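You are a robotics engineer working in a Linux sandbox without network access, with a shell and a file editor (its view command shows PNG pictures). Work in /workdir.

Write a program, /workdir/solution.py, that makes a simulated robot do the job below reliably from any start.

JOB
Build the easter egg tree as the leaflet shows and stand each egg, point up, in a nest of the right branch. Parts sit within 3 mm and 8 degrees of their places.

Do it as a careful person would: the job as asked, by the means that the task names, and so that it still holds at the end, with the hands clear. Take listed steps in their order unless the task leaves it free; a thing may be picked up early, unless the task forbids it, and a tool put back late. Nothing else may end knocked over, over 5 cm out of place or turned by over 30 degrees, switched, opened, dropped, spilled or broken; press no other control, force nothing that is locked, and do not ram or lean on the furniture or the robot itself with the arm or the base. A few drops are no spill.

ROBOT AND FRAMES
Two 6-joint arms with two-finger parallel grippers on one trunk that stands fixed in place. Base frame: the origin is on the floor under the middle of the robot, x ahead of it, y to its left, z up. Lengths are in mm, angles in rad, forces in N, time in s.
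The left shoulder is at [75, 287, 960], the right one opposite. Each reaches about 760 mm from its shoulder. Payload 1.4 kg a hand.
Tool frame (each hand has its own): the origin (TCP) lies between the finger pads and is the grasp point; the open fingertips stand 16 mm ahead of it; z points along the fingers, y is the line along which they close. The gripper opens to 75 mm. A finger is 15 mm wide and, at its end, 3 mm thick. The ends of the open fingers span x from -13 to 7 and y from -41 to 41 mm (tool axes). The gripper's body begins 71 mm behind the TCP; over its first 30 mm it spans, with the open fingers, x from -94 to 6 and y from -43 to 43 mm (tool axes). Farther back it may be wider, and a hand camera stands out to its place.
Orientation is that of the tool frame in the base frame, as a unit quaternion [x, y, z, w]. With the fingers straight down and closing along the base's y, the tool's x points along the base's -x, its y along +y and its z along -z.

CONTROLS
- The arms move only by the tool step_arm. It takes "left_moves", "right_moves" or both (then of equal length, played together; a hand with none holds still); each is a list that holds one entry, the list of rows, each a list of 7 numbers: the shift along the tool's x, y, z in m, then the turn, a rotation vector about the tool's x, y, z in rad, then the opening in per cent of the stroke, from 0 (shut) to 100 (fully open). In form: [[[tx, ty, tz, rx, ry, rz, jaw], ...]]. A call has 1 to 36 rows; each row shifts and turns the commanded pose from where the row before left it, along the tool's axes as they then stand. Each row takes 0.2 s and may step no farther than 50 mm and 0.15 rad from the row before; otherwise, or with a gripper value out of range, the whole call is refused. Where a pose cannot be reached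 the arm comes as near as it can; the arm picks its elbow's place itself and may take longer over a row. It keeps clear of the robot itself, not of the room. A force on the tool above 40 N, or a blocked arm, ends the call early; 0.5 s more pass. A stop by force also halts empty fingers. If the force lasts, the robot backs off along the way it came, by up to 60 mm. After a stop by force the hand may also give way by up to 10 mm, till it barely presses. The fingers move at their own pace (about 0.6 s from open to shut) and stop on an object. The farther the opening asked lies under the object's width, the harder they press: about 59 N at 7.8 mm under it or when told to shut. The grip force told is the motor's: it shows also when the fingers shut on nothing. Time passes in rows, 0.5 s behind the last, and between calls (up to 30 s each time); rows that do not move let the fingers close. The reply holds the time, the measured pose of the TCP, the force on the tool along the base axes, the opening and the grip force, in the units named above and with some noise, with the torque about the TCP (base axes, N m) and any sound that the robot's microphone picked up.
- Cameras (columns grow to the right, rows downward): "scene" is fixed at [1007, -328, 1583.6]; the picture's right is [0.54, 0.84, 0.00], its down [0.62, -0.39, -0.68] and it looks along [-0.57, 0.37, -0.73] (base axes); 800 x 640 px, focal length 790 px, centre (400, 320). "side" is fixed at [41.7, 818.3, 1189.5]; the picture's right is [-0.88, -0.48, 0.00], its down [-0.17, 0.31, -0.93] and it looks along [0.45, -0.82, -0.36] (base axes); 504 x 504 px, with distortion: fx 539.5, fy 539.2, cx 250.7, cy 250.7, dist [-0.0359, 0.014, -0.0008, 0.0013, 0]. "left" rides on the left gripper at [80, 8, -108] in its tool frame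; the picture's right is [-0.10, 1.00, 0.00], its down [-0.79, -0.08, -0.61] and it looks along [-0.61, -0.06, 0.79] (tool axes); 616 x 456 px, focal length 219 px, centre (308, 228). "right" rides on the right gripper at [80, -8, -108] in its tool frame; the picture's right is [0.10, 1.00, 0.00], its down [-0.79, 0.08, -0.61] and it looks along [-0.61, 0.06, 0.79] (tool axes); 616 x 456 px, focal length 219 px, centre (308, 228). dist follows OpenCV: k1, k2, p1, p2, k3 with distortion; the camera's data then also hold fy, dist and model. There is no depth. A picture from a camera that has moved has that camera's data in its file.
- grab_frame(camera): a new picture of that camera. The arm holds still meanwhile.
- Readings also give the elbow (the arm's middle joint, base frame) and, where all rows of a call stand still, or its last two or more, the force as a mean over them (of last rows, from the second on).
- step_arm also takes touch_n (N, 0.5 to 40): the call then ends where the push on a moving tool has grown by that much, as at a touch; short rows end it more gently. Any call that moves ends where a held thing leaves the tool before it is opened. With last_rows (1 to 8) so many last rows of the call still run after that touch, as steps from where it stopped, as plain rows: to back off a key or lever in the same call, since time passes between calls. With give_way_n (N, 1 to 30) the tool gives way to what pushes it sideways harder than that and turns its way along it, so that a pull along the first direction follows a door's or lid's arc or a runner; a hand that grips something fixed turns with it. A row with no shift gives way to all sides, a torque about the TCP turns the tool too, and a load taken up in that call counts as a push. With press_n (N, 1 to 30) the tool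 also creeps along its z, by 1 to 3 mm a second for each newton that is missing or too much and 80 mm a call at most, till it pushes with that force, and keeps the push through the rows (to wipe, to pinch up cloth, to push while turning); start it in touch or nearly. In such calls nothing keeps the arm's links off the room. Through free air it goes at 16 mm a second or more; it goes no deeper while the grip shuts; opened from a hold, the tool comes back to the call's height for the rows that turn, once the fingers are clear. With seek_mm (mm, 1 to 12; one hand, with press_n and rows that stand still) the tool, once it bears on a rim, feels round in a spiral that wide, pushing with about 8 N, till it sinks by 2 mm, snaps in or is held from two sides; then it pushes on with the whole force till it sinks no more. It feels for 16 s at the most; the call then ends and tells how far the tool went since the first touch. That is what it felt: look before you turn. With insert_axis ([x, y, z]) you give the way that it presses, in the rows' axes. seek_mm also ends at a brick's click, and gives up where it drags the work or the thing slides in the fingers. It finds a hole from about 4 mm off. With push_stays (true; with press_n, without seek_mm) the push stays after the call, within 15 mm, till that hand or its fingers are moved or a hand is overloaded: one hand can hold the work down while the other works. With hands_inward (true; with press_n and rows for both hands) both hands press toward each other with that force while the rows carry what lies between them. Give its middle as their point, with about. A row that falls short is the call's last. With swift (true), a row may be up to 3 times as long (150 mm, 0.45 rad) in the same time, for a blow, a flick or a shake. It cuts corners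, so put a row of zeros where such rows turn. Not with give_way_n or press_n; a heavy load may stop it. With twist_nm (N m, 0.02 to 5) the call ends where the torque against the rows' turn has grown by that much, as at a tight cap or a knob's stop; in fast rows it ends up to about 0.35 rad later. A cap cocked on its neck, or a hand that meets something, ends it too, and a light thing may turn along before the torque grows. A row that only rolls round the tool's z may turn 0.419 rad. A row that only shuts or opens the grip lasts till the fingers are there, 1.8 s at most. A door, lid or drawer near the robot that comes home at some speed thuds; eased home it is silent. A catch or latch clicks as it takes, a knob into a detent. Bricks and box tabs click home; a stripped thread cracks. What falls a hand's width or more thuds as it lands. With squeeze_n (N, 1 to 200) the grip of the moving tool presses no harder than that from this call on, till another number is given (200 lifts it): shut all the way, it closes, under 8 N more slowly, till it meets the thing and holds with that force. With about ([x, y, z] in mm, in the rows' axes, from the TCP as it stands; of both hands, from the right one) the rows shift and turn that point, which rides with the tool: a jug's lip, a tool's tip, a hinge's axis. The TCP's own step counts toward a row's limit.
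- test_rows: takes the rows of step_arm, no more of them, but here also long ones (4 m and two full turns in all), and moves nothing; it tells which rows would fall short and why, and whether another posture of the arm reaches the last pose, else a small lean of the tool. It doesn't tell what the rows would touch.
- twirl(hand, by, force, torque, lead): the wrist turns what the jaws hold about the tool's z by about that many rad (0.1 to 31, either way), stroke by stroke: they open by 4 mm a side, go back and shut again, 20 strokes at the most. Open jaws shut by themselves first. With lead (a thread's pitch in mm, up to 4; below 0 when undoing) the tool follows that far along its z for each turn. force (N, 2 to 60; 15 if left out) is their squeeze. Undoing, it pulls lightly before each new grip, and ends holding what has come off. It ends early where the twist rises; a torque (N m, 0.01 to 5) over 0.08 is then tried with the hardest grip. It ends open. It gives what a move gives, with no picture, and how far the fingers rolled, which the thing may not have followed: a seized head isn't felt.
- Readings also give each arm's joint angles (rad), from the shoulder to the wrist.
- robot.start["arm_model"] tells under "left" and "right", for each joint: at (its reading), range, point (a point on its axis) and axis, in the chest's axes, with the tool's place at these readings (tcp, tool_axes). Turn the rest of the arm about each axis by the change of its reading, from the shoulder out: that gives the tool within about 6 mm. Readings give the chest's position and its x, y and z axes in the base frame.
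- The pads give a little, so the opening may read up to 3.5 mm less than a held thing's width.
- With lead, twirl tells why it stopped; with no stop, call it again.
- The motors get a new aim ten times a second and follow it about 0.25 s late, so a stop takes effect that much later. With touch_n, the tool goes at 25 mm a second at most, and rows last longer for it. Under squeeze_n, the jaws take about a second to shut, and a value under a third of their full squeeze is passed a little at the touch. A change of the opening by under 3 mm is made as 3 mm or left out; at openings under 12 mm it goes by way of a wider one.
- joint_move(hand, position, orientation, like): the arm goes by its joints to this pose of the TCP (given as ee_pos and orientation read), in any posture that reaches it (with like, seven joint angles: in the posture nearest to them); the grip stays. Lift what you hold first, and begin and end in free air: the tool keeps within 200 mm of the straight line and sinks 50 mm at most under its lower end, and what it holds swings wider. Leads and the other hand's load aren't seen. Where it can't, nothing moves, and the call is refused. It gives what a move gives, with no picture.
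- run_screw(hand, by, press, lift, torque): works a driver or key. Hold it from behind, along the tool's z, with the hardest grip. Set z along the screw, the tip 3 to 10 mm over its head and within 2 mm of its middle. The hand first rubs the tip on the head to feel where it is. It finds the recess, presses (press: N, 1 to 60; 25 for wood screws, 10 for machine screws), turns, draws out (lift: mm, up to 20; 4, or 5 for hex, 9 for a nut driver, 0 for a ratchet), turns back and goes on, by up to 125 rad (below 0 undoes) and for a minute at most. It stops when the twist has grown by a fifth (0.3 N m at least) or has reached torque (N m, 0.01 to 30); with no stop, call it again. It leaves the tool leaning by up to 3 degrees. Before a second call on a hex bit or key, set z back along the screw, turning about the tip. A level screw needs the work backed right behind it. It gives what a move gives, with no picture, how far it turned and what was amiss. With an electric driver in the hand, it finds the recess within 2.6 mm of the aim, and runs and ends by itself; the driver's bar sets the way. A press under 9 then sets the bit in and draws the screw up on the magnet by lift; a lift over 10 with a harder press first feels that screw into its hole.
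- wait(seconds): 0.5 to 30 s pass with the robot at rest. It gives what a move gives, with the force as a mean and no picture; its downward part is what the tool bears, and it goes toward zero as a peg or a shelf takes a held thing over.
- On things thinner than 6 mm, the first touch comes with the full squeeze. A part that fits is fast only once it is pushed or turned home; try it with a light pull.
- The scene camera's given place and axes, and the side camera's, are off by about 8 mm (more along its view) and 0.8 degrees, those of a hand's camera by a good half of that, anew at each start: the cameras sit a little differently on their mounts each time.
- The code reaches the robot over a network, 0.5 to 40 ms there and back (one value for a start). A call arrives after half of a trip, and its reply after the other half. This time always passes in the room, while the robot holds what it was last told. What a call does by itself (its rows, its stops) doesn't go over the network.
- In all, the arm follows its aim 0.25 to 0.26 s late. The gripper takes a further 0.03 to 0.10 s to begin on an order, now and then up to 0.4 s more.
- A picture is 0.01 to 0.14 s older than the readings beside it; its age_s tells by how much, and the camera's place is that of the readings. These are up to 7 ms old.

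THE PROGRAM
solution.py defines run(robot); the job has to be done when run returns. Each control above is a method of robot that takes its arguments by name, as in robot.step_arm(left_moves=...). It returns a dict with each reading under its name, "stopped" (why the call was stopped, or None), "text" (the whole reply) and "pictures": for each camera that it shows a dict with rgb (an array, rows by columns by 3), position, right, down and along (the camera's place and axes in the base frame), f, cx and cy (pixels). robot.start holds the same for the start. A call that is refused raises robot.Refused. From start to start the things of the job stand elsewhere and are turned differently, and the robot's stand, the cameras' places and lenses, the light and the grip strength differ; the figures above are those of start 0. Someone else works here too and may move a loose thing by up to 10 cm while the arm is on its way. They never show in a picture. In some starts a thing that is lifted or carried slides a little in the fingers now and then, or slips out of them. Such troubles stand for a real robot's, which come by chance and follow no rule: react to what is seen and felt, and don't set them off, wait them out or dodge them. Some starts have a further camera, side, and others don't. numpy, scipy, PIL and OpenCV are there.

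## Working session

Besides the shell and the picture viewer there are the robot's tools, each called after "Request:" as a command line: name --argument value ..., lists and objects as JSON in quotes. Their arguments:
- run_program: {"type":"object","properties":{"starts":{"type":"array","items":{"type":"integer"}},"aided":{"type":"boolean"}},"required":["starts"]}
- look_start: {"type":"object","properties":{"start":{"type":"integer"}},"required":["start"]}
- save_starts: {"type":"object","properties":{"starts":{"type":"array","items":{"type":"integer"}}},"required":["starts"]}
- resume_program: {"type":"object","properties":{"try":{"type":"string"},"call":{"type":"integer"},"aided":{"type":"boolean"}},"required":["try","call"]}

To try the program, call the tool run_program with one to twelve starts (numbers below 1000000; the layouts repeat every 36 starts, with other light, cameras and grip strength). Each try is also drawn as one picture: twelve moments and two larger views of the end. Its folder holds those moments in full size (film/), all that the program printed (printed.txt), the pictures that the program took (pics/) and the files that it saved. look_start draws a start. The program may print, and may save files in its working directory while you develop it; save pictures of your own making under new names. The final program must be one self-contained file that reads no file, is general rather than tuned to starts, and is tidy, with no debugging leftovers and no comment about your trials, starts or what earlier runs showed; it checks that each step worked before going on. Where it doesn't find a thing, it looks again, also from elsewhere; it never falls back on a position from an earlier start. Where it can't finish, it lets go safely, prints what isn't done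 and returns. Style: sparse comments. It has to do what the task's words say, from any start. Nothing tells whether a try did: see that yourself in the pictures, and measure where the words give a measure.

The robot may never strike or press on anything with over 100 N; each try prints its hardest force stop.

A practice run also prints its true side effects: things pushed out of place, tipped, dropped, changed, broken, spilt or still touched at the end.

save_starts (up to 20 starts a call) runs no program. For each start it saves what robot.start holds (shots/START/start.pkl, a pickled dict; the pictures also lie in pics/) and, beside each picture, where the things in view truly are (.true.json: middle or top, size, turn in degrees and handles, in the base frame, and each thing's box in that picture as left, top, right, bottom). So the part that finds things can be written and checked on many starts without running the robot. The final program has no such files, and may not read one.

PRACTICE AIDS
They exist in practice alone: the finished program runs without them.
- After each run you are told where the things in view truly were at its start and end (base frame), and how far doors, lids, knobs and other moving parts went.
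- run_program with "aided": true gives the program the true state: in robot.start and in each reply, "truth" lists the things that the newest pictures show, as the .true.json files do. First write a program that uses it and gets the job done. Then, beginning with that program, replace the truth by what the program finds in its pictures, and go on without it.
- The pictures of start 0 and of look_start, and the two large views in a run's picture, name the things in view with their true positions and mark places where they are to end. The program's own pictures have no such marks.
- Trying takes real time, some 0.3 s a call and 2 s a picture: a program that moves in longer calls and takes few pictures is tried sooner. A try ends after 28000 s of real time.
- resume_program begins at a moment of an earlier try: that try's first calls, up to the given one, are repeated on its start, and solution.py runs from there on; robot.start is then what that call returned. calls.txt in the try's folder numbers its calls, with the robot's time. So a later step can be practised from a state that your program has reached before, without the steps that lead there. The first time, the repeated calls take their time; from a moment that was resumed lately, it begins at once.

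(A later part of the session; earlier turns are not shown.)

Request:
run_program --starts '[72,73,74,76,79,81,83,86,87,89,92,99]' --aided true

```text
start 72: the program ran to its end; ended at 988 s after 563 calls; force stops 0; side effects: none; picture: runs/013_start72/film.png
truly, at the start (base frame, mm): trunk piece middle [317.0, -25.0, 783.0], turned 142.0 degrees; long branch middle [520.0, 285.0, 760.0], turned -90.0 degrees; red easter egg middle [520.0, -115.0, 779.0], turned -90.0 degrees; red easter egg middle [440.0, -115.0, 779.0], turned -90.0 degrees; trunk piece middle [340.0, -127.0, 783.0], turned -90.0 degrees; middle branch middle [440.0, 285.0, 760.0], turned -90.0 degrees; blue easter egg middle [520.0, -190.0, 779.0], turned -90.0 degrees; blue easter egg middle [440.0, -190.0, 779.0], turned -90.0 degrees; trunk piece middle [340.0, -189.0, 783.0], turned -90.0 degrees; short branch middle [360.0, 285.0, 760.0], turned -90.0 degrees; yellow easter egg middle [520.0, -265.0, 779.0], turned -90.0 degrees; yellow easter egg middle [440.0, -265.0, 779.0], turned -90.0 degrees; wooden bird middle [340.0, -260.0, 782.0], turned -90.0 degrees; egg tree foot middle [440.0, 60.0, 773.0], turned -90.0 degrees; pale work board middle [420.0, 60.0, 750.0], turned -90.0 degrees
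truly, at the end (base frame, mm): trunk piece middle [440.0, 60.0, 809.0], turned -179.0 degrees; long branch middle [440.0, 60.0, 820.0], turned 91.0 degrees; red easter egg middle [440.0, -50.0, 845.0], turned -71.0 degrees; red easter egg middle [439.0, 170.0, 845.0], turned -160.0 degrees; trunk piece middle [439.0, 60.0, 855.0], turned -89.0 degrees; middle branch middle [439.0, 60.0, 866.0], turned 2.0 degrees; blue easter egg middle [354.0, 59.0, 891.0], turned -35.0 degrees; blue easter egg middle [525.0, 64.0, 891.0], turned -114.0 degrees; trunk piece middle [439.0, 60.0, 901.0], turned -89.0 degrees; short branch middle [439.0, 60.0, 912.0], turned -90.0 degrees; yellow easter egg middle [438.0, 2.0, 937.0], turned -68.0 degrees; yellow easter egg middle [440.0, 117.0, 937.0], turned -72.0 degrees; wooden bird middle [439.0, 59.0, 945.0], turned -90.0 degrees
the long branch is not where it was
the bird is not where it was
the bird is held awkwardly

start 73: the program ran to its end; ended at 922 s after 531 calls; force stops 0; side effects: none; picture: runs/013_start73/film.png
truly, at the start (base frame, mm): trunk piece middle [372.0, -49.0, 783.0], turned 93.0 degrees; long branch middle [570.0, 235.0, 760.0], turned -90.0 degrees; red easter egg middle [570.0, -165.0, 779.0], turned -90.0 degrees; red easter egg middle [490.0, -165.0, 779.0], turned -90.0 degrees; trunk piece middle [324.0, -83.0, 783.0], turned -68.0 degrees; middle branch middle [490.0, 235.0, 760.0], turned -90.0 degrees; blue easter egg middle [570.0, -240.0, 779.0], turned -90.0 degrees; blue easter egg middle [490.0, -240.0, 779.0], turned -90.0 degrees; trunk piece middle [390.0, -239.0, 783.0], turned -90.0 degrees; short branch middle [350.0, 228.0, 760.0], turned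 -69.0 degrees; yellow easter egg middle [570.0, -315.0, 779.0], turned -90.0 degrees; yellow easter egg middle [490.0, -315.0, 779.0], turned -90.0 degrees; wooden bird middle [390.0, -310.0, 782.0], turned -90.0 degrees; egg tree foot middle [490.0, 10.0, 773.0], turned -90.0 degrees; pale work board middle [470.0, 10.0, 750.0], turned -90.0 degrees
truly, at the end (base frame, mm): trunk piece middle [490.0, 10.0, 809.0], turned 90.0 degrees; long branch middle [491.0, 10.0, 820.0], turned -90.0 degrees; red easter egg middle [491.0, -100.0, 845.0], turned -78.0 degrees; red easter egg middle [492.0, 121.0, 845.0], turned 4.0 degrees; trunk piece middle [490.0, 10.0, 855.0], turned -89.0 degrees; middle branch middle [490.0, 10.0, 866.0], turned 2.0 degrees; blue easter egg middle [404.0, 8.0, 891.0], turned -98.0 degrees; blue easter egg middle [576.0, 13.0, 891.0], turned -140.0 degrees; trunk piece middle [490.0, 10.0, 901.0], turned -90.0 degrees; short branch middle [490.0, 9.0, 912.0], turned -89.0 degrees; yellow easter egg middle [491.0, -49.0, 937.0], turned -47.0 degrees; yellow easter egg middle [489.0, 68.0, 937.0], turned -137.0 degrees; wooden bird middle [490.0, 9.0, 945.0], turned -89.0 degrees

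start 74: the program ran to its end; ended at 756 s after 387 calls; force stops 0; side effects: none; picture: runs/013_start74/film.png
truly, at the start (base frame, mm): trunk piece middle [291.0, 6.0, 783.0], turned 87.0 degrees; long branch middle [520.0, 285.0, 760.0], turned -90.0 degrees; red easter egg middle [520.0, -115.0, 779.0], turned -90.0 degrees; red easter egg middle [440.0, -115.0, 779.0], turned -90.0 degrees; trunk piece middle [340.0, -127.0, 783.0], turned -90.0 degrees; middle branch middle [440.0, 285.0, 760.0], turned -90.0 degrees; blue easter egg middle [520.0, -190.0, 779.0], turned -90.0 degrees; blue easter egg middle [440.0, -190.0, 779.0], turned -90.0 degrees; trunk piece middle [340.0, -189.0, 783.0], turned -90.0 degrees; short branch middle [320.0, 274.0, 760.0], turned 29.0 degrees; yellow easter egg middle [520.0, -265.0, 779.0], turned -90.0 degrees; yellow easter egg middle [440.0, -265.0, 779.0], turned -90.0 degrees; wooden bird middle [370.0, -376.0, 752.0], turned 85.0 degrees; egg tree foot middle [440.0, 60.0, 773.0], turned -90.0 degrees; pale work board middle [420.0, 60.0, 750.0], turned -90.0 degrees
truly, at the end (base frame, mm): trunk piece middle [440.0, 60.0, 809.0], turned 90.0 degrees; long branch middle [440.0, 60.0, 820.0], turned 88.0 degrees; red easter egg middle [437.0, -50.0, 845.0], turned -85.0 degrees; red easter egg middle [445.0, 170.0, 845.0], turned 159.0 degrees; trunk piece middle [440.0, 60.0, 855.0], turned -91.0 degrees; middle branch middle [440.0, 60.0, 866.0], turned 178.0 degrees; blue easter egg middle [520.0, -190.0, 779.0], turned -90.0 degrees; blue easter egg middle [375.0, -120.0, 771.0], turned -135.0 degrees; trunk piece middle [439.0, 60.0, 901.0], turned -92.0 degrees; short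 branch middle [440.0, 60.0, 912.0], turned 89.0 degrees; yellow easter egg middle [520.0, -265.0, 779.0], turned -90.0 degrees; yellow easter egg middle [440.0, -265.0, 779.0], turned -90.0 degrees; wooden bird middle [439.0, 60.0, 945.0], turned -93.0 degrees
the left arm stopped: stopped in row 5 (left hand): the held thing left the tool; the commanded pose is now the measured one
the blue egg is turned otherwise than it seemed
the blue egg is turned otherwise than it seemed
the blue egg is turned otherwise than it seemed
the blue egg is turned otherwise than it seemed
the blue egg is turned otherwise than it seemed
the blue egg is turned otherwise than it seemed
the blue egg is turned otherwise than it seemed
the blue egg is turned otherwise than it seemed
the blue egg is turned otherwise than it seemed
the blue egg is turned otherwise than it seemed
the blue egg is turned otherwise than it seemed
Not done: the blue egg is not in its place. Not on the tree: blue egg, blue egg, yellow egg, yellow egg

start 76: the program ran to its end; ended at 666 s after 329 calls; force stops 0; side effects: none; picture: runs/013_start76/film.png
truly, at the start (base frame, mm): trunk piece middle [327.0, -74.0, 754.0], turned 73.0 degrees; long branch middle [620.0, 285.0, 760.0], turned -90.0 degrees; red easter egg middle [620.0, -115.0, 779.0], turned -90.0 degrees; red easter egg middle [540.0, -115.0, 779.0], turned -90.0 degrees; trunk piece middle [440.0, -127.0, 783.0], turned -90.0 degrees; middle branch middle [540.0, 285.0, 760.0], turned -90.0 degrees; blue easter egg middle [620.0, -190.0, 779.0], turned -90.0 degrees; blue easter egg middle [540.0, -190.0, 779.0], turned -90.0 degrees; trunk piece middle [498.0, -359.0, 753.0], turned 96.0 degrees; short branch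 middle [460.0, 285.0, 760.0], turned -90.0 degrees; yellow easter egg middle [620.0, -265.0, 779.0], turned -90.0 degrees; yellow easter egg middle [540.0, -265.0, 779.0], turned -90.0 degrees; wooden bird middle [440.0, -260.0, 782.0], turned -90.0 degrees; pale work board middle [520.0, 60.0, 750.0], turned -90.0 degrees; egg tree foot middle [540.0, 60.0, 773.0], turned -90.0 degrees
truly, at the end (base frame, mm): trunk piece middle [540.0, 61.0, 901.0], turned -91.0 degrees; long branch middle [540.0, 60.0, 820.0], turned -89.0 degrees; red easter egg middle [620.0, -115.0, 779.0], turned -90.0 degrees; red easter egg middle [540.0, -115.0, 779.0], turned -90.0 degrees; trunk piece middle [540.0, 60.0, 809.0], turned -90.0 degrees; middle branch middle [541.0, 60.0, 866.0], turned -1.0 degrees; blue easter egg middle [620.0, -190.0, 779.0], turned -90.0 degrees; blue easter egg middle [540.0, -190.0, 779.0], turned -90.0 degrees; trunk piece middle [540.0, 60.0, 855.0], turned -1.0 degrees; short branch middle [460.0, 285.0, 760.0], turned -90.0 degrees; yellow easter egg middle [620.0, -265.0, 779.0], turned -90.0 degrees; yellow easter egg middle [540.0, -265.0, 779.0], turned -90.0 degrees; wooden bird middle [440.0, -260.0, 782.0], turned -90.0 degrees
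the trunk piece is turned otherwise than it seemed
no hold takes the trunk piece to its place
no hold takes the short branch to its place
no hold takes the short branch to its place
no hold takes the short branch to its place
no hold takes the short branch to its place
no hold takes the short branch to its place
no hold takes the short branch to its place
the short branch is turned otherwise than it seemed
no hold takes the short branch to its place
no hold takes the short branch to its place
no hold takes the short branch to its place
no hold takes the short branch to its place
no hold takes the short branch to its place
Not done: the short branch is not in its place. Not on the tree: short branch, red egg, red egg, blue egg, blue egg, yellow egg, yellow egg, bird

start 79: the program ran to its end; ended at 1159 s after 489 calls; force stops 0; side effects: none; picture: runs/013_start79/film.png
truly, at the start (base frame, mm): trunk piece middle [390.0, -65.0, 783.0], turned -90.0 degrees; long branch middle [570.0, 285.0, 760.0], turned -90.0 degrees; red easter egg middle [570.0, -115.0, 779.0], turned -90.0 degrees; red easter egg middle [490.0, -115.0, 779.0], turned -90.0 degrees; trunk piece middle [390.0, -127.0, 783.0], turned -90.0 degrees; middle branch middle [490.0, 285.0, 760.0], turned -90.0 degrees; blue easter egg middle [570.0, -190.0, 779.0], turned -90.0 degrees; blue easter egg middle [490.0, -190.0, 779.0], turned -90.0 degrees; trunk piece middle [390.0, -189.0, 783.0], turned -90.0 degrees; short branch middle [410.0, 285.0, 760.0], turned -90.0 degrees; yellow easter egg middle [570.0, -265.0, 779.0], turned -90.0 degrees; yellow easter egg middle [490.0, -265.0, 779.0], turned -90.0 degrees; wooden bird middle [462.0, -365.0, 752.0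], turned -93.0 degrees; egg tree foot middle [490.0, 60.0, 773.0], turned -90.0 degrees; pale work board middle [470.0, 60.0, 750.0], turned -90.0 degrees
truly, at the end (base frame, mm): trunk piece middle [570.0, 56.0, 772.0], turned 176.0 degrees; long branch middle [491.0, 60.0, 820.0], turned 90.0 degrees; red easter egg middle [570.0, -115.0, 779.0], turned -90.0 degrees; red easter egg middle [490.0, -115.0, 779.0], turned -90.0 degrees; trunk piece middle [490.0, 60.0, 809.0], turned 180.0 degrees; middle branch middle [490.0, 60.0, 866.0], turned 179.0 degrees; blue easter egg middle [570.0, -190.0, 779.0], turned -90.0 degrees; blue easter egg middle [490.0, -190.0, 779.0], turned -90.0 degrees; trunk piece middle [490.0, 60.0, 855.0], turned -90.0 degrees; short branch middle [410.0, 285.0, 760.0], turned -90.0 degrees; yellow easter egg middle [570.0, -265.0, 779.0], turned -90.0 degrees; yellow easter egg middle [490.0, -265.0, 779.0], turned -90.0 degrees; wooden bird middle [462.0, -365.0, 752.0], turned -93.0 degrees; egg tree foot middle [490.0, 60.0, 773.0], turned -90.0 degrees; pale work board middle [470.0, 60.0, 750.0], turned -90.0 degrees; egg tree leaflet middle [809.0, 109.0, 873.0], turned -96.0 degrees
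truly, parts that move: shoe brush drawer slides from 0 (shut) to 192 (open) mm: 0 at the start, 0 to 0 on the way, 0 at the end
no hold takes the trunk piece to its place
no hold takes the trunk piece to its place
no hold takes the trunk piece to its place
no hold takes the trunk piece to its place
no hold takes the trunk piece to its place
no hold takes the trunk piece to its place
the trunk piece is not to be found
the trunk piece is not to be found
no hold takes the trunk piece to its place
no hold takes the trunk piece to its place
CRASH ^^^^^^^^^^^^^^^^^^^^^^
  File "solution.py", line 880, in send
    reply = self.robot.step_arm(**{self.name + '_moves': [rows[i:i + 36]]}, **options)
  File "solution.py", line 1860, in g
    if _T[0] > _CAP: raise TimeoutError('cap')
                     ^^^^^^^^^^^^^^^^^^^^^^^^^
TimeoutError: cap

start 81: the program ran to its end; ended at 932 s after 573 calls; force stops 0; side effects: none; picture: runs/013_start81/film.png
truly, at the start (base frame, mm): trunk piece middle [339.0, 28.0, 783.0], turned -44.0 degrees; long branch middle [570.0, 335.0, 760.0], turned -90.0 degrees; red easter egg middle [570.0, -65.0, 779.0], turned -90.0 degrees; red easter egg middle [490.0, -65.0, 779.0], turned -90.0 degrees; trunk piece middle [390.0, -77.0, 783.0], turned -90.0 degrees; middle branch middle [490.0, 335.0, 760.0], turned -90.0 degrees; blue easter egg middle [570.0, -140.0, 779.0], turned -90.0 degrees; blue easter egg middle [490.0, -140.0, 779.0], turned -90.0 degrees; trunk piece middle [310.0, -318.0, 754.0], turned -170.0 degrees; short branch middle [410.0, 335.0, 760.0], turned -90.0 degrees; yellow easter egg middle [570.0, -215.0, 779.0], turned -90.0 degrees; yellow easter egg middle [490.0, -215.0, 779.0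], turned -90.0 degrees; wooden bird middle [390.0, -210.0, 782.0], turned -90.0 degrees; egg tree foot middle [490.0, 110.0, 773.0], turned -90.0 degrees; pale work board middle [470.0, 110.0, 750.0], turned -90.0 degrees
truly, at the end (base frame, mm): trunk piece middle [490.0, 110.0, 809.0], turned 1.0 degrees; long branch middle [491.0, 110.0, 820.0], turned 91.0 degrees; red easter egg middle [493.0, 0.0, 845.0], turned -52.0 degrees; red easter egg middle [488.0, 219.0, 845.0], turned -155.0 degrees; trunk piece middle [490.0, 110.0, 855.0], turned -88.0 degrees; middle branch middle [490.0, 110.0, 866.0], turned -177.0 degrees; blue easter egg middle [406.0, 107.0, 891.0], turned -100.0 degrees; blue easter egg middle [576.0, 114.0, 891.0], turned -121.0 degrees; trunk piece middle [490.0, 110.0, 901.0], turned -89.0 degrees; short branch middle [490.0, 110.0, 912.0], turned 88.0 degrees; yellow easter egg middle [488.0, 54.0, 937.0], turned -66.0 degrees; yellow easter egg middle [492.0, 167.0, 937.0], turned -73.0 degrees; wooden bird middle [490.0, 110.0, 945.0], turned -89.0 degrees

start 83: the program ran to its end; ended at 912 s after 574 calls; force stops 0; side effects: none; picture: runs/013_start83/film.png
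truly, at the start (base frame, mm): trunk piece middle [281.0, 94.0, 754.0], turned -86.0 degrees; long branch middle [570.0, 385.0, 760.0], turned -90.0 degrees; red easter egg middle [570.0, -15.0, 779.0], turned -90.0 degrees; red easter egg middle [490.0, -15.0, 779.0], turned -90.0 degrees; trunk piece middle [390.0, -27.0, 783.0], turned -90.0 degrees; middle branch middle [490.0, 385.0, 760.0], turned -90.0 degrees; blue easter egg middle [570.0, -90.0, 779.0], turned -90.0 degrees; blue easter egg middle [490.0, -90.0, 779.0], turned -90.0 degrees; trunk piece middle [390.0, -89.0, 783.0], turned -90.0 degrees; short branch middle [410.0, 385.0, 760.0], turned -90.0 degrees; yellow easter egg middle [570.0, -165.0, 779.0], turned -90.0 degrees; yellow easter egg middle [490.0, -165.0, 779.0], turned -90.0 degrees; wooden bird middle [390.0, -160.0, 782.0], turned -90.0 degrees; egg tree foot middle [490.0, 160.0, 773.0], turned -90.0 degrees; pale work board middle [470.0, 160.0, 750.0], turned -90.0 degrees; egg tree leaflet middle [767.0, 212.0, 873.0], turned -88.0 degrees
truly, at the end (base frame, mm): trunk piece middle [493.0, 160.0, 809.0], turned 90.0 degrees; long branch middle [353.0, 118.0, 760.0], turned -67.0 degrees; red easter egg middle [571.0, -15.0, 779.0], turned -90.0 degrees; red easter egg middle [491.0, -15.0, 779.0], turned -90.0 degrees; trunk piece middle [391.0, -27.0, 783.0], turned -90.0 degrees; middle branch middle [491.0, 385.0, 760.0], turned -90.0 degrees; blue easter egg middle [571.0, -90.0, 779.0], turned -90.0 degrees; blue easter egg middle [491.0, -90.0, 779.0], turned -90.0 degrees; trunk piece middle [391.0, -89.0, 783.0], turned -90.0 degrees; short branch middle [411.0, 385.0, 760.0], turned -90.0 degrees; yellow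 easter egg middle [571.0, -165.0, 779.0], turned -90.0 degrees; yellow easter egg middle [491.0, -165.0, 779.0], turned -90.0 degrees; wooden bird middle [391.0, -160.0, 782.0], turned -90.0 degrees; pale work board middle [471.0, 160.0, 750.0], turned -90.0 degrees; egg tree foot middle [493.0, 160.0, 773.0], turned -90.0 degrees
the long branch is held awkwardly
the long branch does not go on to the peg
the left arm stopped: the long branch is lost
no hold on the long branch
the long branch has turned in the fingers
the left arm stopped: stopped in row 6 (left hand): the held thing left the tool; the commanded pose is now the measured one
the long branch is not where it was
the long branch is not where it was
the long branch is not where it was
Not done: the long branch is not in its place. Not on the tree: long branch, middle branch, short branch, red egg, red egg, blue egg, blue egg, yellow egg, yellow egg, trunk piece, trunk piece, bird

start 86: the program ran to its end; ended at 540 s after 310 calls; force stops 2, the hardest at 40 N; side effects: none; picture: runs/013_start86/film.png
truly, at the start (base frame, mm): trunk piece middle [417.0, -101.0, 783.0], turned -25.0 degrees; long branch middle [620.0, 185.0, 760.0], turned -90.0 degrees; red easter egg middle [620.0, -215.0, 779.0], turned -90.0 degrees; red easter egg middle [540.0, -215.0, 779.0], turned -90.0 degrees; trunk piece middle [440.0, -227.0, 783.0], turned -90.0 degrees; middle branch middle [540.0, 185.0, 760.0], turned -90.0 degrees; blue easter egg middle [620.0, -290.0, 779.0], turned -90.0 degrees; blue easter egg middle [540.0, -290.0, 779.0], turned -90.0 degrees; trunk piece middle [583.0, -130.0, 783.0], turned 161.0 degrees; short branch middle [460.0, 185.0, 760.0], turned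 -90.0 degrees; yellow easter egg middle [620.0, -365.0, 779.0], turned -90.0 degrees; yellow easter egg middle [540.0, -365.0, 779.0], turned -90.0 degrees; wooden bird middle [440.0, -360.0, 782.0], turned -90.0 degrees; pale work board middle [520.0, -40.0, 750.0], turned -90.0 degrees; egg tree foot middle [540.0, -40.0, 773.0], turned -90.0 degrees
truly, at the end (base frame, mm): trunk piece middle [415.0, -100.0, 783.0], turned -27.0 degrees; long branch middle [520.0, 169.0, 772.0], turned 33.0 degrees; red easter egg middle [620.0, -215.0, 779.0], turned -90.0 degrees; red easter egg middle [540.0, -215.0, 779.0], turned -90.0 degrees; trunk piece middle [440.0, -227.0, 783.0], turned -90.0 degrees; middle branch middle [542.0, 184.0, 760.0], turned -90.0 degrees; blue easter egg middle [620.0, -290.0, 779.0], turned -90.0 degrees; blue easter egg middle [540.0, -290.0, 779.0], turned -90.0 degrees; trunk piece middle [542.0, -39.0, 809.0], turned -178.0 degrees; short branch middle [429.0, 215.0, 760.0], turned -119.0 degrees; yellow easter egg middle [620.0, -365.0, 779.0], turned -90.0 degrees; yellow easter egg middle [540.0, -365.0, 779.0], turned -90.0 degrees; wooden bird middle [440.0, -360.0, 782.0], turned -90.0 degrees
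truly, parts that move: brown mailer front wall turns from 90 (shut) to 0 (open) degrees: 0 at the start, 0 to 0 on the way, 0 at the end
the trunk piece is held awkwardly
the left arm stopped: stopped in row 5 (left hand): the force on the tool passed its limit at 40 N (the readings are from after the stop); the commanded pose is now the measured one
the long branch is not where it was
the left arm stopped: stopped in row 7 (left hand): the force on the tool passed its limit at 40 N (the readings are from after the stop); the commanded pose is now the measured one
the long branch has turned in the fingers
the long branch is held awkwardly
there is no place to put the long branch down
the long branch has turned in the fingers
no hold takes the long branch to its place
no hold takes the long branch to its place
no hold takes the long branch to its place
Not done: the long branch is not in its place. Not on the tree: long branch, middle branch, short branch, red egg, red egg, blue egg, blue egg, yellow egg, yellow egg, trunk piece, trunk piece, bird

start 87: the program ran to its end; ended at 791 s after 459 calls; force stops 0; side effects: none; picture: runs/013_start87/film.png
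truly, at the start (base frame, mm): trunk piece middle [242.0, 76.0, 783.0], turned 77.0 degrees; long branch middle [470.0, 385.0, 760.0], turned -90.0 degrees; red easter egg middle [470.0, -15.0, 779.0], turned -90.0 degrees; red easter egg middle [390.0, -15.0, 779.0], turned -90.0 degrees; trunk piece middle [290.0, -27.0, 783.0], turned -90.0 degrees; middle branch middle [390.0, 385.0, 760.0], turned -90.0 degrees; blue easter egg middle [470.0, -90.0, 779.0], turned -90.0 degrees; blue easter egg middle [390.0, -90.0, 779.0], turned -90.0 degrees; trunk piece middle [290.0, -89.0, 783.0], turned -90.0 degrees; short branch middle [295.0, 389.0, 760.0], turned -102.0 degrees; yellow easter egg middle [470.0, -165.0, 779.0], turned -90.0 degrees; yellow easter egg middle [390.0, -165.0, 779.0], turned -90.0 degrees; wooden bird middle [290.0, -160.0, 782.0], turned -90.0 degrees; egg tree foot middle [390.0, 160.0, 773.0], turned -90.0 degrees; pale work board middle [370.0, 160.0, 750.0], turned -90.0 degrees; egg tree leaflet middle [728.0, 140.0, 873.0], turned -88.0 degrees
truly, at the end (base frame, mm): trunk piece middle [390.0, 160.0, 809.0], turned 91.0 degrees; long branch middle [390.0, 160.0, 820.0], turned 91.0 degrees; red easter egg middle [391.0, 49.0, 845.0], turned 151.0 degrees; red easter egg middle [389.0, 270.0, 845.0], turned 31.0 degrees; trunk piece middle [389.0, 160.0, 855.0], turned 1.0 degrees; middle branch middle [389.0, 160.0, 866.0], turned -179.0 degrees; blue easter egg middle [304.0, 159.0, 891.0], turned -117.0 degrees; blue easter egg middle [475.0, 162.0, 891.0], turned -99.0 degrees; trunk piece middle [389.0, 160.0, 901.0], turned -90.0 degrees; short branch middle [389.0, 160.0, 912.0], turned 88.0 degrees; yellow easter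 egg middle [386.0, 104.0, 937.0], turned -83.0 degrees; yellow easter egg middle [391.0, 217.0, 937.0], turned -67.0 degrees; wooden bird middle [390.0, 160.0, 945.0], turned -90.0 degrees; egg tree foot middle [390.0, 160.0, 773.0], turned -90.0 degrees; pale work board middle [370.0, 160.0, 750.0], turned -90.0 degrees

start 89: the program ran to its end; ended at 1047 s after 596 calls; force stops 0; side effects: none; picture: runs/013_start89/film.png
truly, at the start (base frame, mm): trunk piece middle [440.0, -65.0, 783.0], turned -90.0 degrees; long branch middle [620.0, 285.0, 760.0], turned -90.0 degrees; red easter egg middle [620.0, -115.0, 779.0], turned -90.0 degrees; red easter egg middle [540.0, -115.0, 779.0], turned -90.0 degrees; trunk piece middle [408.0, -2.0, 783.0], turned -65.0 degrees; middle branch middle [540.0, 285.0, 760.0], turned -90.0 degrees; blue easter egg middle [620.0, -190.0, 779.0], turned -90.0 degrees; blue easter egg middle [540.0, -190.0, 779.0], turned -90.0 degrees; trunk piece middle [440.0, -189.0, 783.0], turned -90.0 degrees; short branch middle [460.0, 285.0, 760.0], turned -90.0 degrees; yellow easter egg middle [620.0, -265.0, 779.0], turned -90.0 degrees; yellow easter egg middle [540.0, -265.0, 779.0], turned -90.0 degrees; wooden bird middle [440.0, -260.0, 782.0], turned -90.0 degrees; pale work board middle [520.0, 60.0, 750.0], turned -90.0 degrees; egg tree foot middle [540.0, 60.0, 773.0], turned -90.0 degrees
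truly, at the end (base frame, mm): trunk piece middle [540.0, 60.0, 855.0], turned -85.0 degrees; long branch middle [540.0, 60.0, 820.0], turned -86.0 degrees; red easter egg middle [548.0, -51.0, 845.0], turned -52.0 degrees; red easter egg middle [534.0, 171.0, 845.0], turned -157.0 degrees; trunk piece middle [540.0, 60.0, 809.0], turned -87.0 degrees; middle branch middle [540.0, 60.0, 866.0], turned 7.0 degrees; blue easter egg middle [455.0, 50.0, 891.0], turned -94.0 degrees; blue easter egg middle [622.0, 71.0, 891.0], turned 161.0 degrees; trunk piece middle [539.0, 60.0, 901.0], turned 5.0 degrees; short branch middle [540.0, 60.0, 912.0], turned -87.0 degrees; yellow easter egg middle [543.0, 2.0, 937.0], turned -85.0 degrees; yellow easter egg middle [537.0, 117.0, 937.0], turned -109.0 degrees; wooden bird middle [540.0, 59.0, 945.0], turned -85.0 degrees
the red egg is turned otherwise than it seemed
the red egg is turned otherwise than it seemed
the blue egg is held awkwardly

start 92: the program ran to its end; ended at 983 s after 539 calls; force stops 0; side effects: tree blue2 is still touched; picture: runs/013_start92/film.png
truly, at the start (base frame, mm): trunk piece middle [400.0, 11.0, 783.0], turned 85.0 degrees; long branch middle [620.0, 335.0, 760.0], turned -90.0 degrees; red easter egg middle [620.0, -65.0, 779.0], turned -90.0 degrees; red easter egg middle [540.0, -65.0, 779.0], turned -90.0 degrees; trunk piece middle [440.0, -77.0, 783.0], turned -90.0 degrees; middle branch middle [540.0, 335.0, 760.0], turned -90.0 degrees; blue easter egg middle [620.0, -140.0, 779.0], turned -90.0 degrees; blue easter egg middle [540.0, -140.0, 779.0], turned -90.0 degrees; trunk piece middle [501.0, -310.0, 754.0], turned -177.0 degrees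; short branch middle [431.0, 333.0, 760.0], turned 133.0 degrees; yellow easter egg middle [620.0, -215.0, 779.0], turned -90.0 degrees; yellow easter egg middle [540.0, -215.0, 779.0], turned -90.0 degrees; wooden bird middle [440.0, -210.0, 782.0], turned -90.0 degrees; pale work board middle [520.0, 110.0, 750.0], turned -90.0 degrees; egg tree foot middle [540.0, 110.0, 773.0], turned -90.0 degrees
truly, at the end (base frame, mm): trunk piece middle [540.0, 110.0, 809.0], turned 88.0 degrees; long branch middle [540.0, 110.0, 820.0], turned -94.0 degrees; red easter egg middle [534.0, -1.0, 845.0], turned -60.0 degrees; red easter egg middle [549.0, 220.0, 845.0], turned -166.0 degrees; trunk piece middle [540.0, 110.0, 855.0], turned -95.0 degrees; middle branch middle [540.0, 110.0, 866.0], turned -6.0 degrees; blue easter egg middle [620.0, -140.0, 779.0], turned -90.0 degrees; blue easter egg middle [627.0, 108.0, 906.0], turned -59.0 degrees; trunk piece middle [540.0, 110.0, 901.0], turned -5.0 degrees; short branch middle [540.0, 110.0, 912.0], turned 87.0 degrees; yellow easter egg middle [620.0, -215.0, 779.0], turned -90.0 degrees; yellow easter egg middle [540.0, -215.0, 779.0], turned -90.0 degrees; wooden bird middle [540.0, 110.0, 945.0], turned -96.0 degrees; egg tree foot middle [540.0, 110.0, 773.0], turned -90.0 degrees; pale work board middle [520.0, 110.0, 750.0], turned -90.0 degrees; egg tree leaflet middle [869.0, 143.0, 873.0], turned -92.0 degrees
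the left arm stopped: stopped in row 6 (left hand): the held thing left the tool; the commanded pose is now the measured one
the blue egg is turned otherwise than it seemed
the blue egg is turned otherwise than it seemed
the blue egg is turned otherwise than it seemed
the blue egg is turned otherwise than it seemed
the blue egg does not go down into the nest
there is no place to put the blue egg down
the blue egg does not go down into the nest
there is no place to put the blue egg down
the left arm cannot reach
there is no place to put the blue egg down
the blue egg has turned in the fingers
Not done: the blue egg is not in its place. Not on the tree: red egg, blue egg, blue egg, yellow egg, yellow egg, bird
there is no place to put the blue egg down

start 99: the program ran to its end; ended at 1154 s after 679 calls; force stops 1, the hardest at 40 N; side effects: tree trunk3 is still touched; picture: runs/013_start99/film.png
truly, at the start (base frame, mm): trunk piece middle [231.0, 108.0, 783.0], turned -71.0 degrees; long branch middle [470.0, 385.0, 760.0], turned -90.0 degrees; red easter egg middle [470.0, -15.0, 779.0], turned -90.0 degrees; red easter egg middle [390.0, -15.0, 779.0], turned -90.0 degrees; trunk piece middle [257.0, -258.0, 753.0], turned -82.0 degrees; middle branch middle [390.0, 385.0, 760.0], turned -90.0 degrees; blue easter egg middle [470.0, -90.0, 779.0], turned -90.0 degrees; blue easter egg middle [390.0, -90.0, 779.0], turned -90.0 degrees; trunk piece middle [331.0, -261.0, 753.0], turned -174.0 degrees; short branch middle [246.0, 374.0, 760.0], turned -147.0 degrees; yellow easter egg middle [470.0, -165.0, 779.0], turned -90.0 degrees; yellow easter egg middle [390.0, -165.0, 779.0], turned -90.0 degrees; wooden bird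 middle [290.0, -160.0, 782.0], turned -90.0 degrees; egg tree foot middle [390.0, 160.0, 773.0], turned -90.0 degrees; pale work board middle [370.0, 160.0, 750.0], turned -90.0 degrees; egg tree leaflet middle [670.0, 209.0, 873.0], turned -86.0 degrees
truly, at the end (base frame, mm): trunk piece middle [551.0, 167.0, 753.0], turned 107.0 degrees; long branch middle [465.0, 387.0, 760.0], turned -78.0 degrees; red easter egg middle [470.0, -16.0, 779.0], turned -90.0 degrees; red easter egg middle [390.0, -16.0, 779.0], turned -90.0 degrees; trunk piece middle [257.0, -258.0, 753.0], turned -82.0 degrees; middle branch middle [390.0, 384.0, 760.0], turned -90.0 degrees; blue easter egg middle [470.0, -91.0, 779.0], turned -90.0 degrees; blue easter egg middle [390.0, -91.0, 779.0], turned -90.0 degrees; trunk piece middle [388.0, 158.0, 827.0], turned -46.0 degrees; short branch middle [246.0, 373.0, 760.0], turned -147.0 degrees; yellow easter egg middle [470.0, -166.0, 779.0], turned -90.0 degrees; yellow easter egg middle [390.0, -166.0, 779.0], turned -90.0 degrees; wooden bird middle [290.0, -161.0, 782.0], turned -90.0 degrees; egg tree foot middle [390.0, 158.0, 773.0], turned -89.0 degrees; pale work board middle [370.0, 159.0, 750.0], turned -90.0 degrees; egg tree leaflet middle [686.0, 214.0, 873.0], turned -88.0 degrees
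truly, parts that move: brown mailer right front ear turns from 90 (shut) to 0 (open) degrees: -0 at the start, -0 to -0 on the way, -0 at the end; brown mailer right outer wall turns from 90 (shut) to 0 (open) degrees: 0 at the start, 0 to 0 on the way, 0 at the end; brown mailer right wall top turns from 90 (shut) to 0 (open) degrees: 0 at the start, 0 to 0 on the way, 0 at the end
the trunk piece does not go on to the peg
the trunk piece does not go on to the peg
the trunk piece is not where it was
the trunk piece is not where it was
the trunk piece is not where it was
the left arm stopped: stopped in row 15 (left hand): the force on the tool passed its limit at 40 N (the readings are from after the stop); the commanded pose is now the measured one
the trunk piece is not where it was
CRASH ^^^^^^^^^^^^^^^^^^^^^^
  File "solution.py", line 880, in send
    reply = self.robot.step_arm(**{self.name + '_moves': [rows[i:i + 36]]}, **options)
  File "solution.py", line 1860, in g
    if _T[0] > _CAP: raise TimeoutError('cap')
                     ^^^^^^^^^^^^^^^^^^^^^^^^^
TimeoutError: cap
```

```bash
cd /workdir; ls runs | grep 013 | tr '\n' ' '; ls runs/013_start74/pics | wc -l; for s in 74 76; do echo == $s; grep -E 'PUT|FORGET|>>|wide|REPLY|plan|tilt' runs/013_start$s/log.txt | cut -c1-170 | tail -32; done
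```

```text
013_start72 013_start73 013_start74 013_start76 013_start79 013_start81 013_start83 013_start86 013_start87 013_start89 013_start92 013_start99 362
== 74
[353 611s]   tilt blue egg share 0.68 q 0.97 [-7.5 21.7 20.1] lean 80.8 hd 24.1 0.4s
[353 611s] >> the blue egg is turned otherwise than it seemed
[353 611s] plan 1.5s blue egg [ 355.3 -107.7  772.1] lean 80.8 hd 24.1 cost 2.6 right to middle branch [526.3  51.6 861.7] tilt -62 rough 0
[355 622s]   tilt blue egg share 0.81 q 1.25 [-3.2 12.4  1.9] lean 30.3 hd -1.9 0.2s
[355 622s] >> the blue egg is turned otherwise than it seemed
[355 622s] plan 11.8s blue egg [ 365.3 -112.3  753.9] lean 30.3 hd -1.9 cost 3.0 right to middle branch [527.8  52.9 861.3] tilt -60 rough 0
[357 640s]   tilt blue egg share 0.89 q 1.19 [20.4  4.7 12.1] lean 68.0 hd 15.0 0.4s
[357 640s] >> the blue egg is turned otherwise than it seemed
[357 640s] plan 1.5s blue egg [ 389.6 -116.5  764.1] lean 68.0 hd 15.0 cost 2.9 left to middle branch [526.5  52.8 862.6] tilt 35 rough 0
[362 655s]   tilt blue egg share 0.90 q 1.33 [ 18.7 -12.9  12.6] lean 67.2 hd -6.6 0.3s
[362 655s] >> the blue egg is turned otherwise than it seemed
[362 655s] plan 1.3s blue egg [ 390.6 -131.6  764.6] lean 67.2 hd -6.6 cost 2.9 left to middle branch [526.6  53.1 863.5] tilt 35 rough 0
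[364 659s]   tilt blue egg share 0.95 q 1.39 [ 14.4 -10.8   7.5] lean 56.8 hd -15.1 0.2s
[366 662s]   tilt blue egg share 0.93 q 1.37 [ 14.8 -10.8   6.1] lean 54.8 hd -13.5 0.2s
[368 664s]   tilt blue egg share 0.93 q 1.41 [10.5 -9.1 -0.3] lean 37.5 hd -14.5 0.2s
[368 664s] >> the blue egg is turned otherwise than it seemed
[368 664s] plan 10.6s blue egg [ 383.5 -131.1  751.7] lean 37.5 hd -14.5 cost 2.2 left to middle branch [526.9  52.1 863.2] tilt 25 rough 0
[370 677s]   tilt blue egg share 0.82 q 1.26 [ 3.5 -4.6 -0. ] lean 21.2 hd 3.8 0.2s
[370 677s] >> the blue egg is turned otherwise than it seemed
[370 677s] plan 2.0s blue egg [ 375.9 -125.9  752. ] lean 21.2 hd 3.8 cost 3.4 left to middle branch [528.4  53.3 861.1] tilt 30 rough 0
[372 685s]   tilt blue egg share 0.88 q 1.38 [-10.5   5.9   0.9] lean 29.5 hd -2.1 0.2s
[372 685s] >> the blue egg is turned otherwise than it seemed
[372 685s] plan 9.5s blue egg [ 360.8 -113.8  752.9] lean 29.5 hd -2.1 cost 2.8 right to middle branch [528.8  52.8 861. ] tilt -60 rough 0
[376 712s]   tilt blue egg share 0.65 q 0.84 [ -5.6 -21.3  24.3] lean 100.8 hd 13.6 0.3s
[376 712s] >> the blue egg is turned otherwise than it seemed
[376 712s] plan 1.2s blue egg [ 365.  -140.1  776.3] lean 100.8 hd 13.6 cost 6.4 left to middle branch [526.7  53.  862.7] tilt 75 rough 0
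[381 730s]   tilt blue egg share 0.84 q 1.20 [-18.9  -6.4   7.4] lean 60.1 hd 0.4 0.4s
[381 730s] >> the blue egg is turned otherwise than it seemed
[381 730s] plan 1.1s blue egg [ 350.2 -128.1  759.4] lean 60.1 hd 0.4 cost 3.6 right to middle branch [525.9  53.2 864.4] tilt -90 rough 0
[385 749s]   tilt blue egg share 0.91 q 1.43 [ 8.3 24.8 10.4] lean 71.1 hd -13.4 0.4s
[385 749s] >> the blue egg is turned otherwise than it seemed
[385 749s] >> Not done: the blue egg is not in its place. Not on the tree: blue egg, blue egg, yellow egg, yellow egg
== 76
[307 586s] FORGET short branch [461.2 282.8 752. ] lean 0.0 hd 89.2
[307 586s] >> no hold takes the short branch to its place
[309 592s] plan 2.8s short branch [461.2 283.  752. ] lean 0.0 hd 89.1 cost inf
[309 592s] FORGET short branch [461.2 283.  752. ] lean 0.0 hd 89.1
[309 592s] >> no hold takes the short branch to its place
[311 597s] plan 2.8s short branch [461.4 283.1 752. ] lean 0.0 hd 89.2 cost inf
[311 597s] FORGET short branch [461.4 283.1 752. ] lean 0.0 hd 89.2
[311 597s] >> no hold takes the short branch to its place
[313 602s] plan 3.4s short branch [461.1 283.2 752. ] lean 0.0 hd 89.1 cost inf
[313 602s] FORGET short branch [461.1 283.2 752. ] lean 0.0 hd 89.1
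[313 602s] >> no hold takes the short branch to its place
[315 608s] plan 3.7s short branch [461.  283.2 752. ] lean 0.1 hd 89.1 cost inf
[315 608s] FORGET short branch [461.  283.2 752. ] lean 0.1 hd 89.1
[315 608s] >> no hold takes the short branch to its place
[317 615s] plan 0.2s short branch [461.2 283.1 752. ] lean 0.0 hd 89.1 cost 7.5 left to trunk piece [538.3  57.4 904. ] tilt -50 rough 0
[319 622s] >> the short branch is turned otherwise than it seemed
[319 622s] plan 3.7s short branch [461.2 283.2 752. ] lean 0.0 hd 89.3 cost inf
[319 622s] FORGET short branch [461.2 283.2 752. ] lean 0.0 hd 89.3
[319 622s] >> no hold takes the short branch to its place
[321 633s] plan 3.2s short branch [461.1 283.  752. ] lean 0.0 hd 89.4 cost inf
[321 633s] FORGET short branch [461.1 283.  752. ] lean 0.0 hd 89.4
[321 633s] >> no hold takes the short branch to its place
[323 638s] plan 2.7s short branch [461.3 283.2 752. ] lean 0.0 hd 89.5 cost inf
[323 638s] FORGET short branch [461.3 283.2 752. ] lean 0.0 hd 89.5
[323 638s] >> no hold takes the short branch to its place
[325 643s] plan 3.1s short branch [461.4 283.  752. ] lean 0.0 hd 89.4 cost inf
[325 643s] FORGET short branch [461.4 283.  752. ] lean 0.0 hd 89.4
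[325 643s] >> no hold takes the short branch to its place
[327 649s] plan 2.8s short branch [461.3 283.2 752. ] lean 0.0 hd 89.5 cost inf
[327 649s] FORGET short branch [461.3 283.2 752. ] lean 0.0 hd 89.5
[327 649s] >> no hold takes the short branch to its place
[327 649s] >> Not done: the short branch is not in its place. Not on the tree: short branch, red egg, red egg, blue egg, blue egg, yellow egg, yellow egg, bird
```

```bash
cd /workdir; for s in 79 83; do echo == $s; grep -E 'PUT|FORGET|>>|wide|REPLY|plan|grip' runs/013_start$s/log.txt | cut -c1-150 | head -44; done
```

```text
== 79
[22 68s] plan 1.0s trunk piece [385.8 -61.2 752. ] lean 0.0 hd 9.2 cost 1.3 left to peg [482.2  63.6 778. ] tilt -10 rough 0
[24 75s] FORGET trunk piece [ 386.8 -122.7  752. ] lean 0.1 hd -1.4
[26 79s] FORGET trunk piece [ 387.8 -184.2  752. ] lean 0.0 hd 0.0
[29 86s]   grip l (40,) 26.1 33.3
[36 101s]   wide trunk piece share 0.51 [-0.1 -5.   5.9] [0.7 0.1 0. ]
[39 106s]   wide trunk piece share 0.51 [-0.1  0.  -0. ] [0.  0.1 0. ]
[42 110s]   wide trunk piece share 0.49 [ 0.  0. -0.] [ 0.1 -0.  -0.2]
[49 122s]   wide trunk piece share 0.57 [ -0.  -13.   -1.7] [-8.4 -0.  -0.1]
[52 126s]   wide trunk piece share 0.55 [ 0.  -0.1 -0. ] [-0. -0.  0.]
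[57 135s]   wide trunk piece share 0.58 [-0.  0.  0.] [ 0.1  0.  -0. ]
[62 141s]   wide trunk piece share 0.52 [-0.  -0.1 -0. ] [ 0.  0. -0.]
[65 146s]   wide trunk piece share 0.56 [ 0. -0. -0.] [ 0. -0.  0.]
[68 149s]   wide trunk piece share 0.55 [-0.  0.  0.] [ 0.  0. -0.]
[71 153s]   wide trunk piece share 0.50 [-0.  -0.1 -0.1] [0. 0. 0.]
[76 160s]   wide trunk piece share 0.43 [-10.6  -2.5 -15.3] [0.1 7.  7.9]
[76 160s] PUT trunk piece on peg [  0.7 -10.8 -15.5] lean 6.8 hd 97.5 holds False | tree leans []
[78 169s] FORGET trunk piece [ 390.4 -126.5  752. ] lean 0.0 hd -0.0
[78 169s] plan 18.5s trunk piece [484.7  51.1 762.5] lean 6.8 hd 98.4 cost inf
[78 169s] FORGET trunk piece [484.7  51.1 762.5] lean 6.8 hd 98.4
[78 169s] >> no hold takes the trunk piece to its place
[87 207s] plan 45.2s trunk piece [533.5  44.6 766.2] lean 85.2 hd 22.1 cost inf
[87 207s] plan 0.6s trunk piece [ 387.8 -122.9  752. ] lean 0.0 hd -1.1 cost 1.5 right to peg [485.   61.7 777.9] tilt -20 rough 0
[93 245s] FORGET trunk piece [533.4  44.8 766.4] lean 85.2 hd 21.6
[94 248s]   grip r (40,) 26.1 34.2
[110 282s]   wide trunk piece share 0.75 [-0.2  0.2  0.6] [ 0.1  0.  -0.1]
[197 392s] PUT trunk piece on peg [ 3.   1.  -1.7] lean 0.8 hd -91.6 holds True | tree leans []
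[205 418s] plan 0.1s long branch [560.6 288.7 752.1] lean 0.2 hd 91.2 cost 0.6 left to trunk piece [486.3  63.6 811.8] tilt -10 rough 0
[208 428s] FORGET middle branch [480.9 287.3 752.1] lean 0.1 hd 91.2
[215 439s]   grip l (40,) 24.6 34.6
[243 480s] PUT long branch on trunk piece [-2.   0.4 -1.6] lean 2.0 hd -179.7 holds True | tree leans [0.3]
[243 480s] plan 62.7s trunk piece [535.4  46.  766.1] lean 84.2 hd 27.1 cost inf
[243 480s] plan 0.9s trunk piece [ 388.9 -185.6  752. ] lean 0.1 hd 0.7 cost 1.4 right to trunk piece [485.2  63.8 823.8] tilt -30 rough 0
[248 518s]   grip r (40,) 26.5 34.9
[291 576s] PUT trunk piece on trunk piece [-0.4 -1.2 -0.5] lean 0.3 hd -0.4 holds True | tree leans [0.1 0.2]
[291 576s] plan 0.1s middle branch [512.5 239.1 752. ] lean 0.0 hd 88.0 cost 0.7 left to trunk piece [484.9  64.6 857.7] tilt -10 rough 0
[297 592s]   grip l (40,) 24.6 33.7
[342 653s] FORGET trunk piece [535.5  46.  766.2] lean 84.1 hd 26.3
[342 653s] PUT middle branch on trunk piece [ 0.3 -0.1 -0.1] lean 1.0 hd -0.0 holds True | tree leans [0.2 0.2 0.3]
[348 662s] plan 41.2s trunk piece [534.7  44.6 766.1] lean 102.1 hd -28.1 cost inf
[348 662s] FORGET trunk piece [534.7  44.6 766.1] lean 102.1 hd -28.1
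[348 662s] >> no hold takes the trunk piece to its place
[352 700s] plan 56.9s trunk piece [534.9  42.6 766.2] lean 101.8 hd 33.4 cost inf
[352 700s] FORGET trunk piece [534.9  42.6 766.2] lean 101.8 hd 33.4
[352 700s] >> no hold takes the trunk piece to its place
== 83
[8 39s] plan 29.3s trunk piece [306.5  99.9 753.9] lean 92.1 hd 153.2 cost 22.8 left to board [414.2  88.4 766.7] tilt 75 rough 0
[17 83s]   grip l (40,) 26.6 33.4
[29 96s] PUT trunk piece on board [ 1.3 -0.9 -1.8] lean 0.5 hd 0.3 holds True | tree leans []
[29 96s] plan 0.5s trunk piece [416.6  88.2 766.1] lean 91.7 hd 104.7 cost 3.8 left to peg [483.2 170.  777.9] tilt 42 rough 0
[34 106s]   grip l (40,) 25.2 33.0
[162 253s] PUT trunk piece on peg [ 0.5 -0.8  0.1] lean 0.1 hd 0.8 holds True | tree leans []
[162 253s] plan 0.1s long branch [555.9 397.4 752.1] lean 0.1 hd 91.8 cost 0.4 left to trunk piece [483.3 170.  811.8] tilt -10 rough 0
[174 277s]   grip l (40,) 24.0 36.9
[248 383s]   wide long branch share 0.35 [ 0.3  0.1 -0. ] [ 0.1 -0.   0. ]
[248 383s] FORGET long branch [481.9 169.2 811.7] lean 0.6 hd 121.3
[248 383s] PUT long branch on trunk piece [ 2.1 -0.2 -0.1] lean 0.6 hd 0.3 holds True | tree leans [0.3]
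[250 394s] plan 0.5s long branch [422.1 135.4 752. ] lean 0.0 hd 111.1 cost 7.2 left to board [343.2 164.3 752. ] tilt -20 rough 1
[257 407s]   grip l (40,) 47.0 36.9
[261 412s]   wide long branch share 0.85 [ 1.6 -7.3  7.3] [-14.6   1.8   3.2]
[261 412s] >> the long branch is held awkwardly
[270 420s] PUT long branch on board [2.9 3.9 1.4] lean 0.4 hd -1.2 holds False | tree leans [0.4]
[270 420s] plan 0.1s long branch [385.3 168.8 759.5] lean 18.8 hd 97.7 cost 1.2 left to trunk piece [484.  169.  811.8] tilt -20 rough 0
[275 428s]   grip l (40,) 25.4 35.5
[294 449s]   wide long branch share 0.77 [ 3.4  1.4 -1.1] [10.  -4.3  1. ]
[378 559s]   wide long branch share 0.59 [ 0.1  0.  -0. ] [ 0.2 -0.1  0. ]
[394 584s]   wide long branch share 0.67 [ 0.3  0.1 -0.2] [ 0.1 -0.3  0. ]
[412 608s]   wide long branch share 0.44 [-5.3  0.3  1.1] [-2.3 -4.2  1.9]
[419 622s]   wide long branch share 0.49 [0.6 0.  0.1] [-0.  -0.2  0.1]
[424 632s]   wide long branch share 0.50 [ 0.3 -0.1  0. ] [-0.3 -0.1  0.1]
[428 639s]   wide long branch share 0.52 [ 0.2  0.  -0. ] [-0.  -0.1  0. ]
[433 649s]   wide long branch share 0.52 [0.3 0.  0.1] [-0.1 -0.1  0. ]
[436 655s]   wide long branch share 0.51 [ 0.5 -0.1  0.1] [-0.6 -0.2  0.1]
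[442 664s]   wide long branch share 0.40 [-0.1 -0.  -0. ] [-0.1 -0.   0. ]
[449 679s]   wide long branch share 0.49 [-0.  -0.1 -0.2] [-0.1 -0.1  0. ]
[456 694s]   wide long branch share 0.50 [-0.  -0.1 -0.1] [-0.1 -0.   0. ]
[466 711s]   wide long branch share 0.45 [-0.1  0.2  0.1] [-0.2 -0.  -0.2]
[467 718s] >> the long branch does not go on to the peg
[468 718s]   wide long branch share 0.39 [-0.   0.1  0.1] [ 0.  0. -0.]
[470 724s]   wide long branch share 0.81 [ 3.1 -5.2 -6.9] [-11.    7.4   1.8]
[473 732s]   wide long branch share 0.87 [-3.2 -0.1  2.4] [-0.7  4.5 -0. ]
[476 737s] REPLY step_arm stopped in row 5 (left hand): the held thing left the tool; the commanded pose is now the measured one []
[479 740s] >> the left arm stopped: the long branch is lost
[479 740s] FORGET long branch [340.3 203.5 777.2] lean 18.5 hd 98.5
[481 744s] plan 0.1s long branch [358.7 187.1 752. ] lean 0.0 hd 101.7 cost 0.8 left to trunk piece [484.3 172.  811.8] tilt -10 rough 0
[493 764s]   grip l (40,) 0.0 2.6
[495 766s] FORGET long branch [355.2 188.1 752. ] lean 0.1 hd 99.5
[495 766s] >> no hold on the long branch
[497 770s] plan 0.1s long branch [331.7 190.7 752. ] lean 0.0 hd 106.5 cost 0.8 left to trunk piece [484.3 172.1 811.8] tilt -10 rough 0
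[509 792s]   grip l (40,) 26.6 32.3
```

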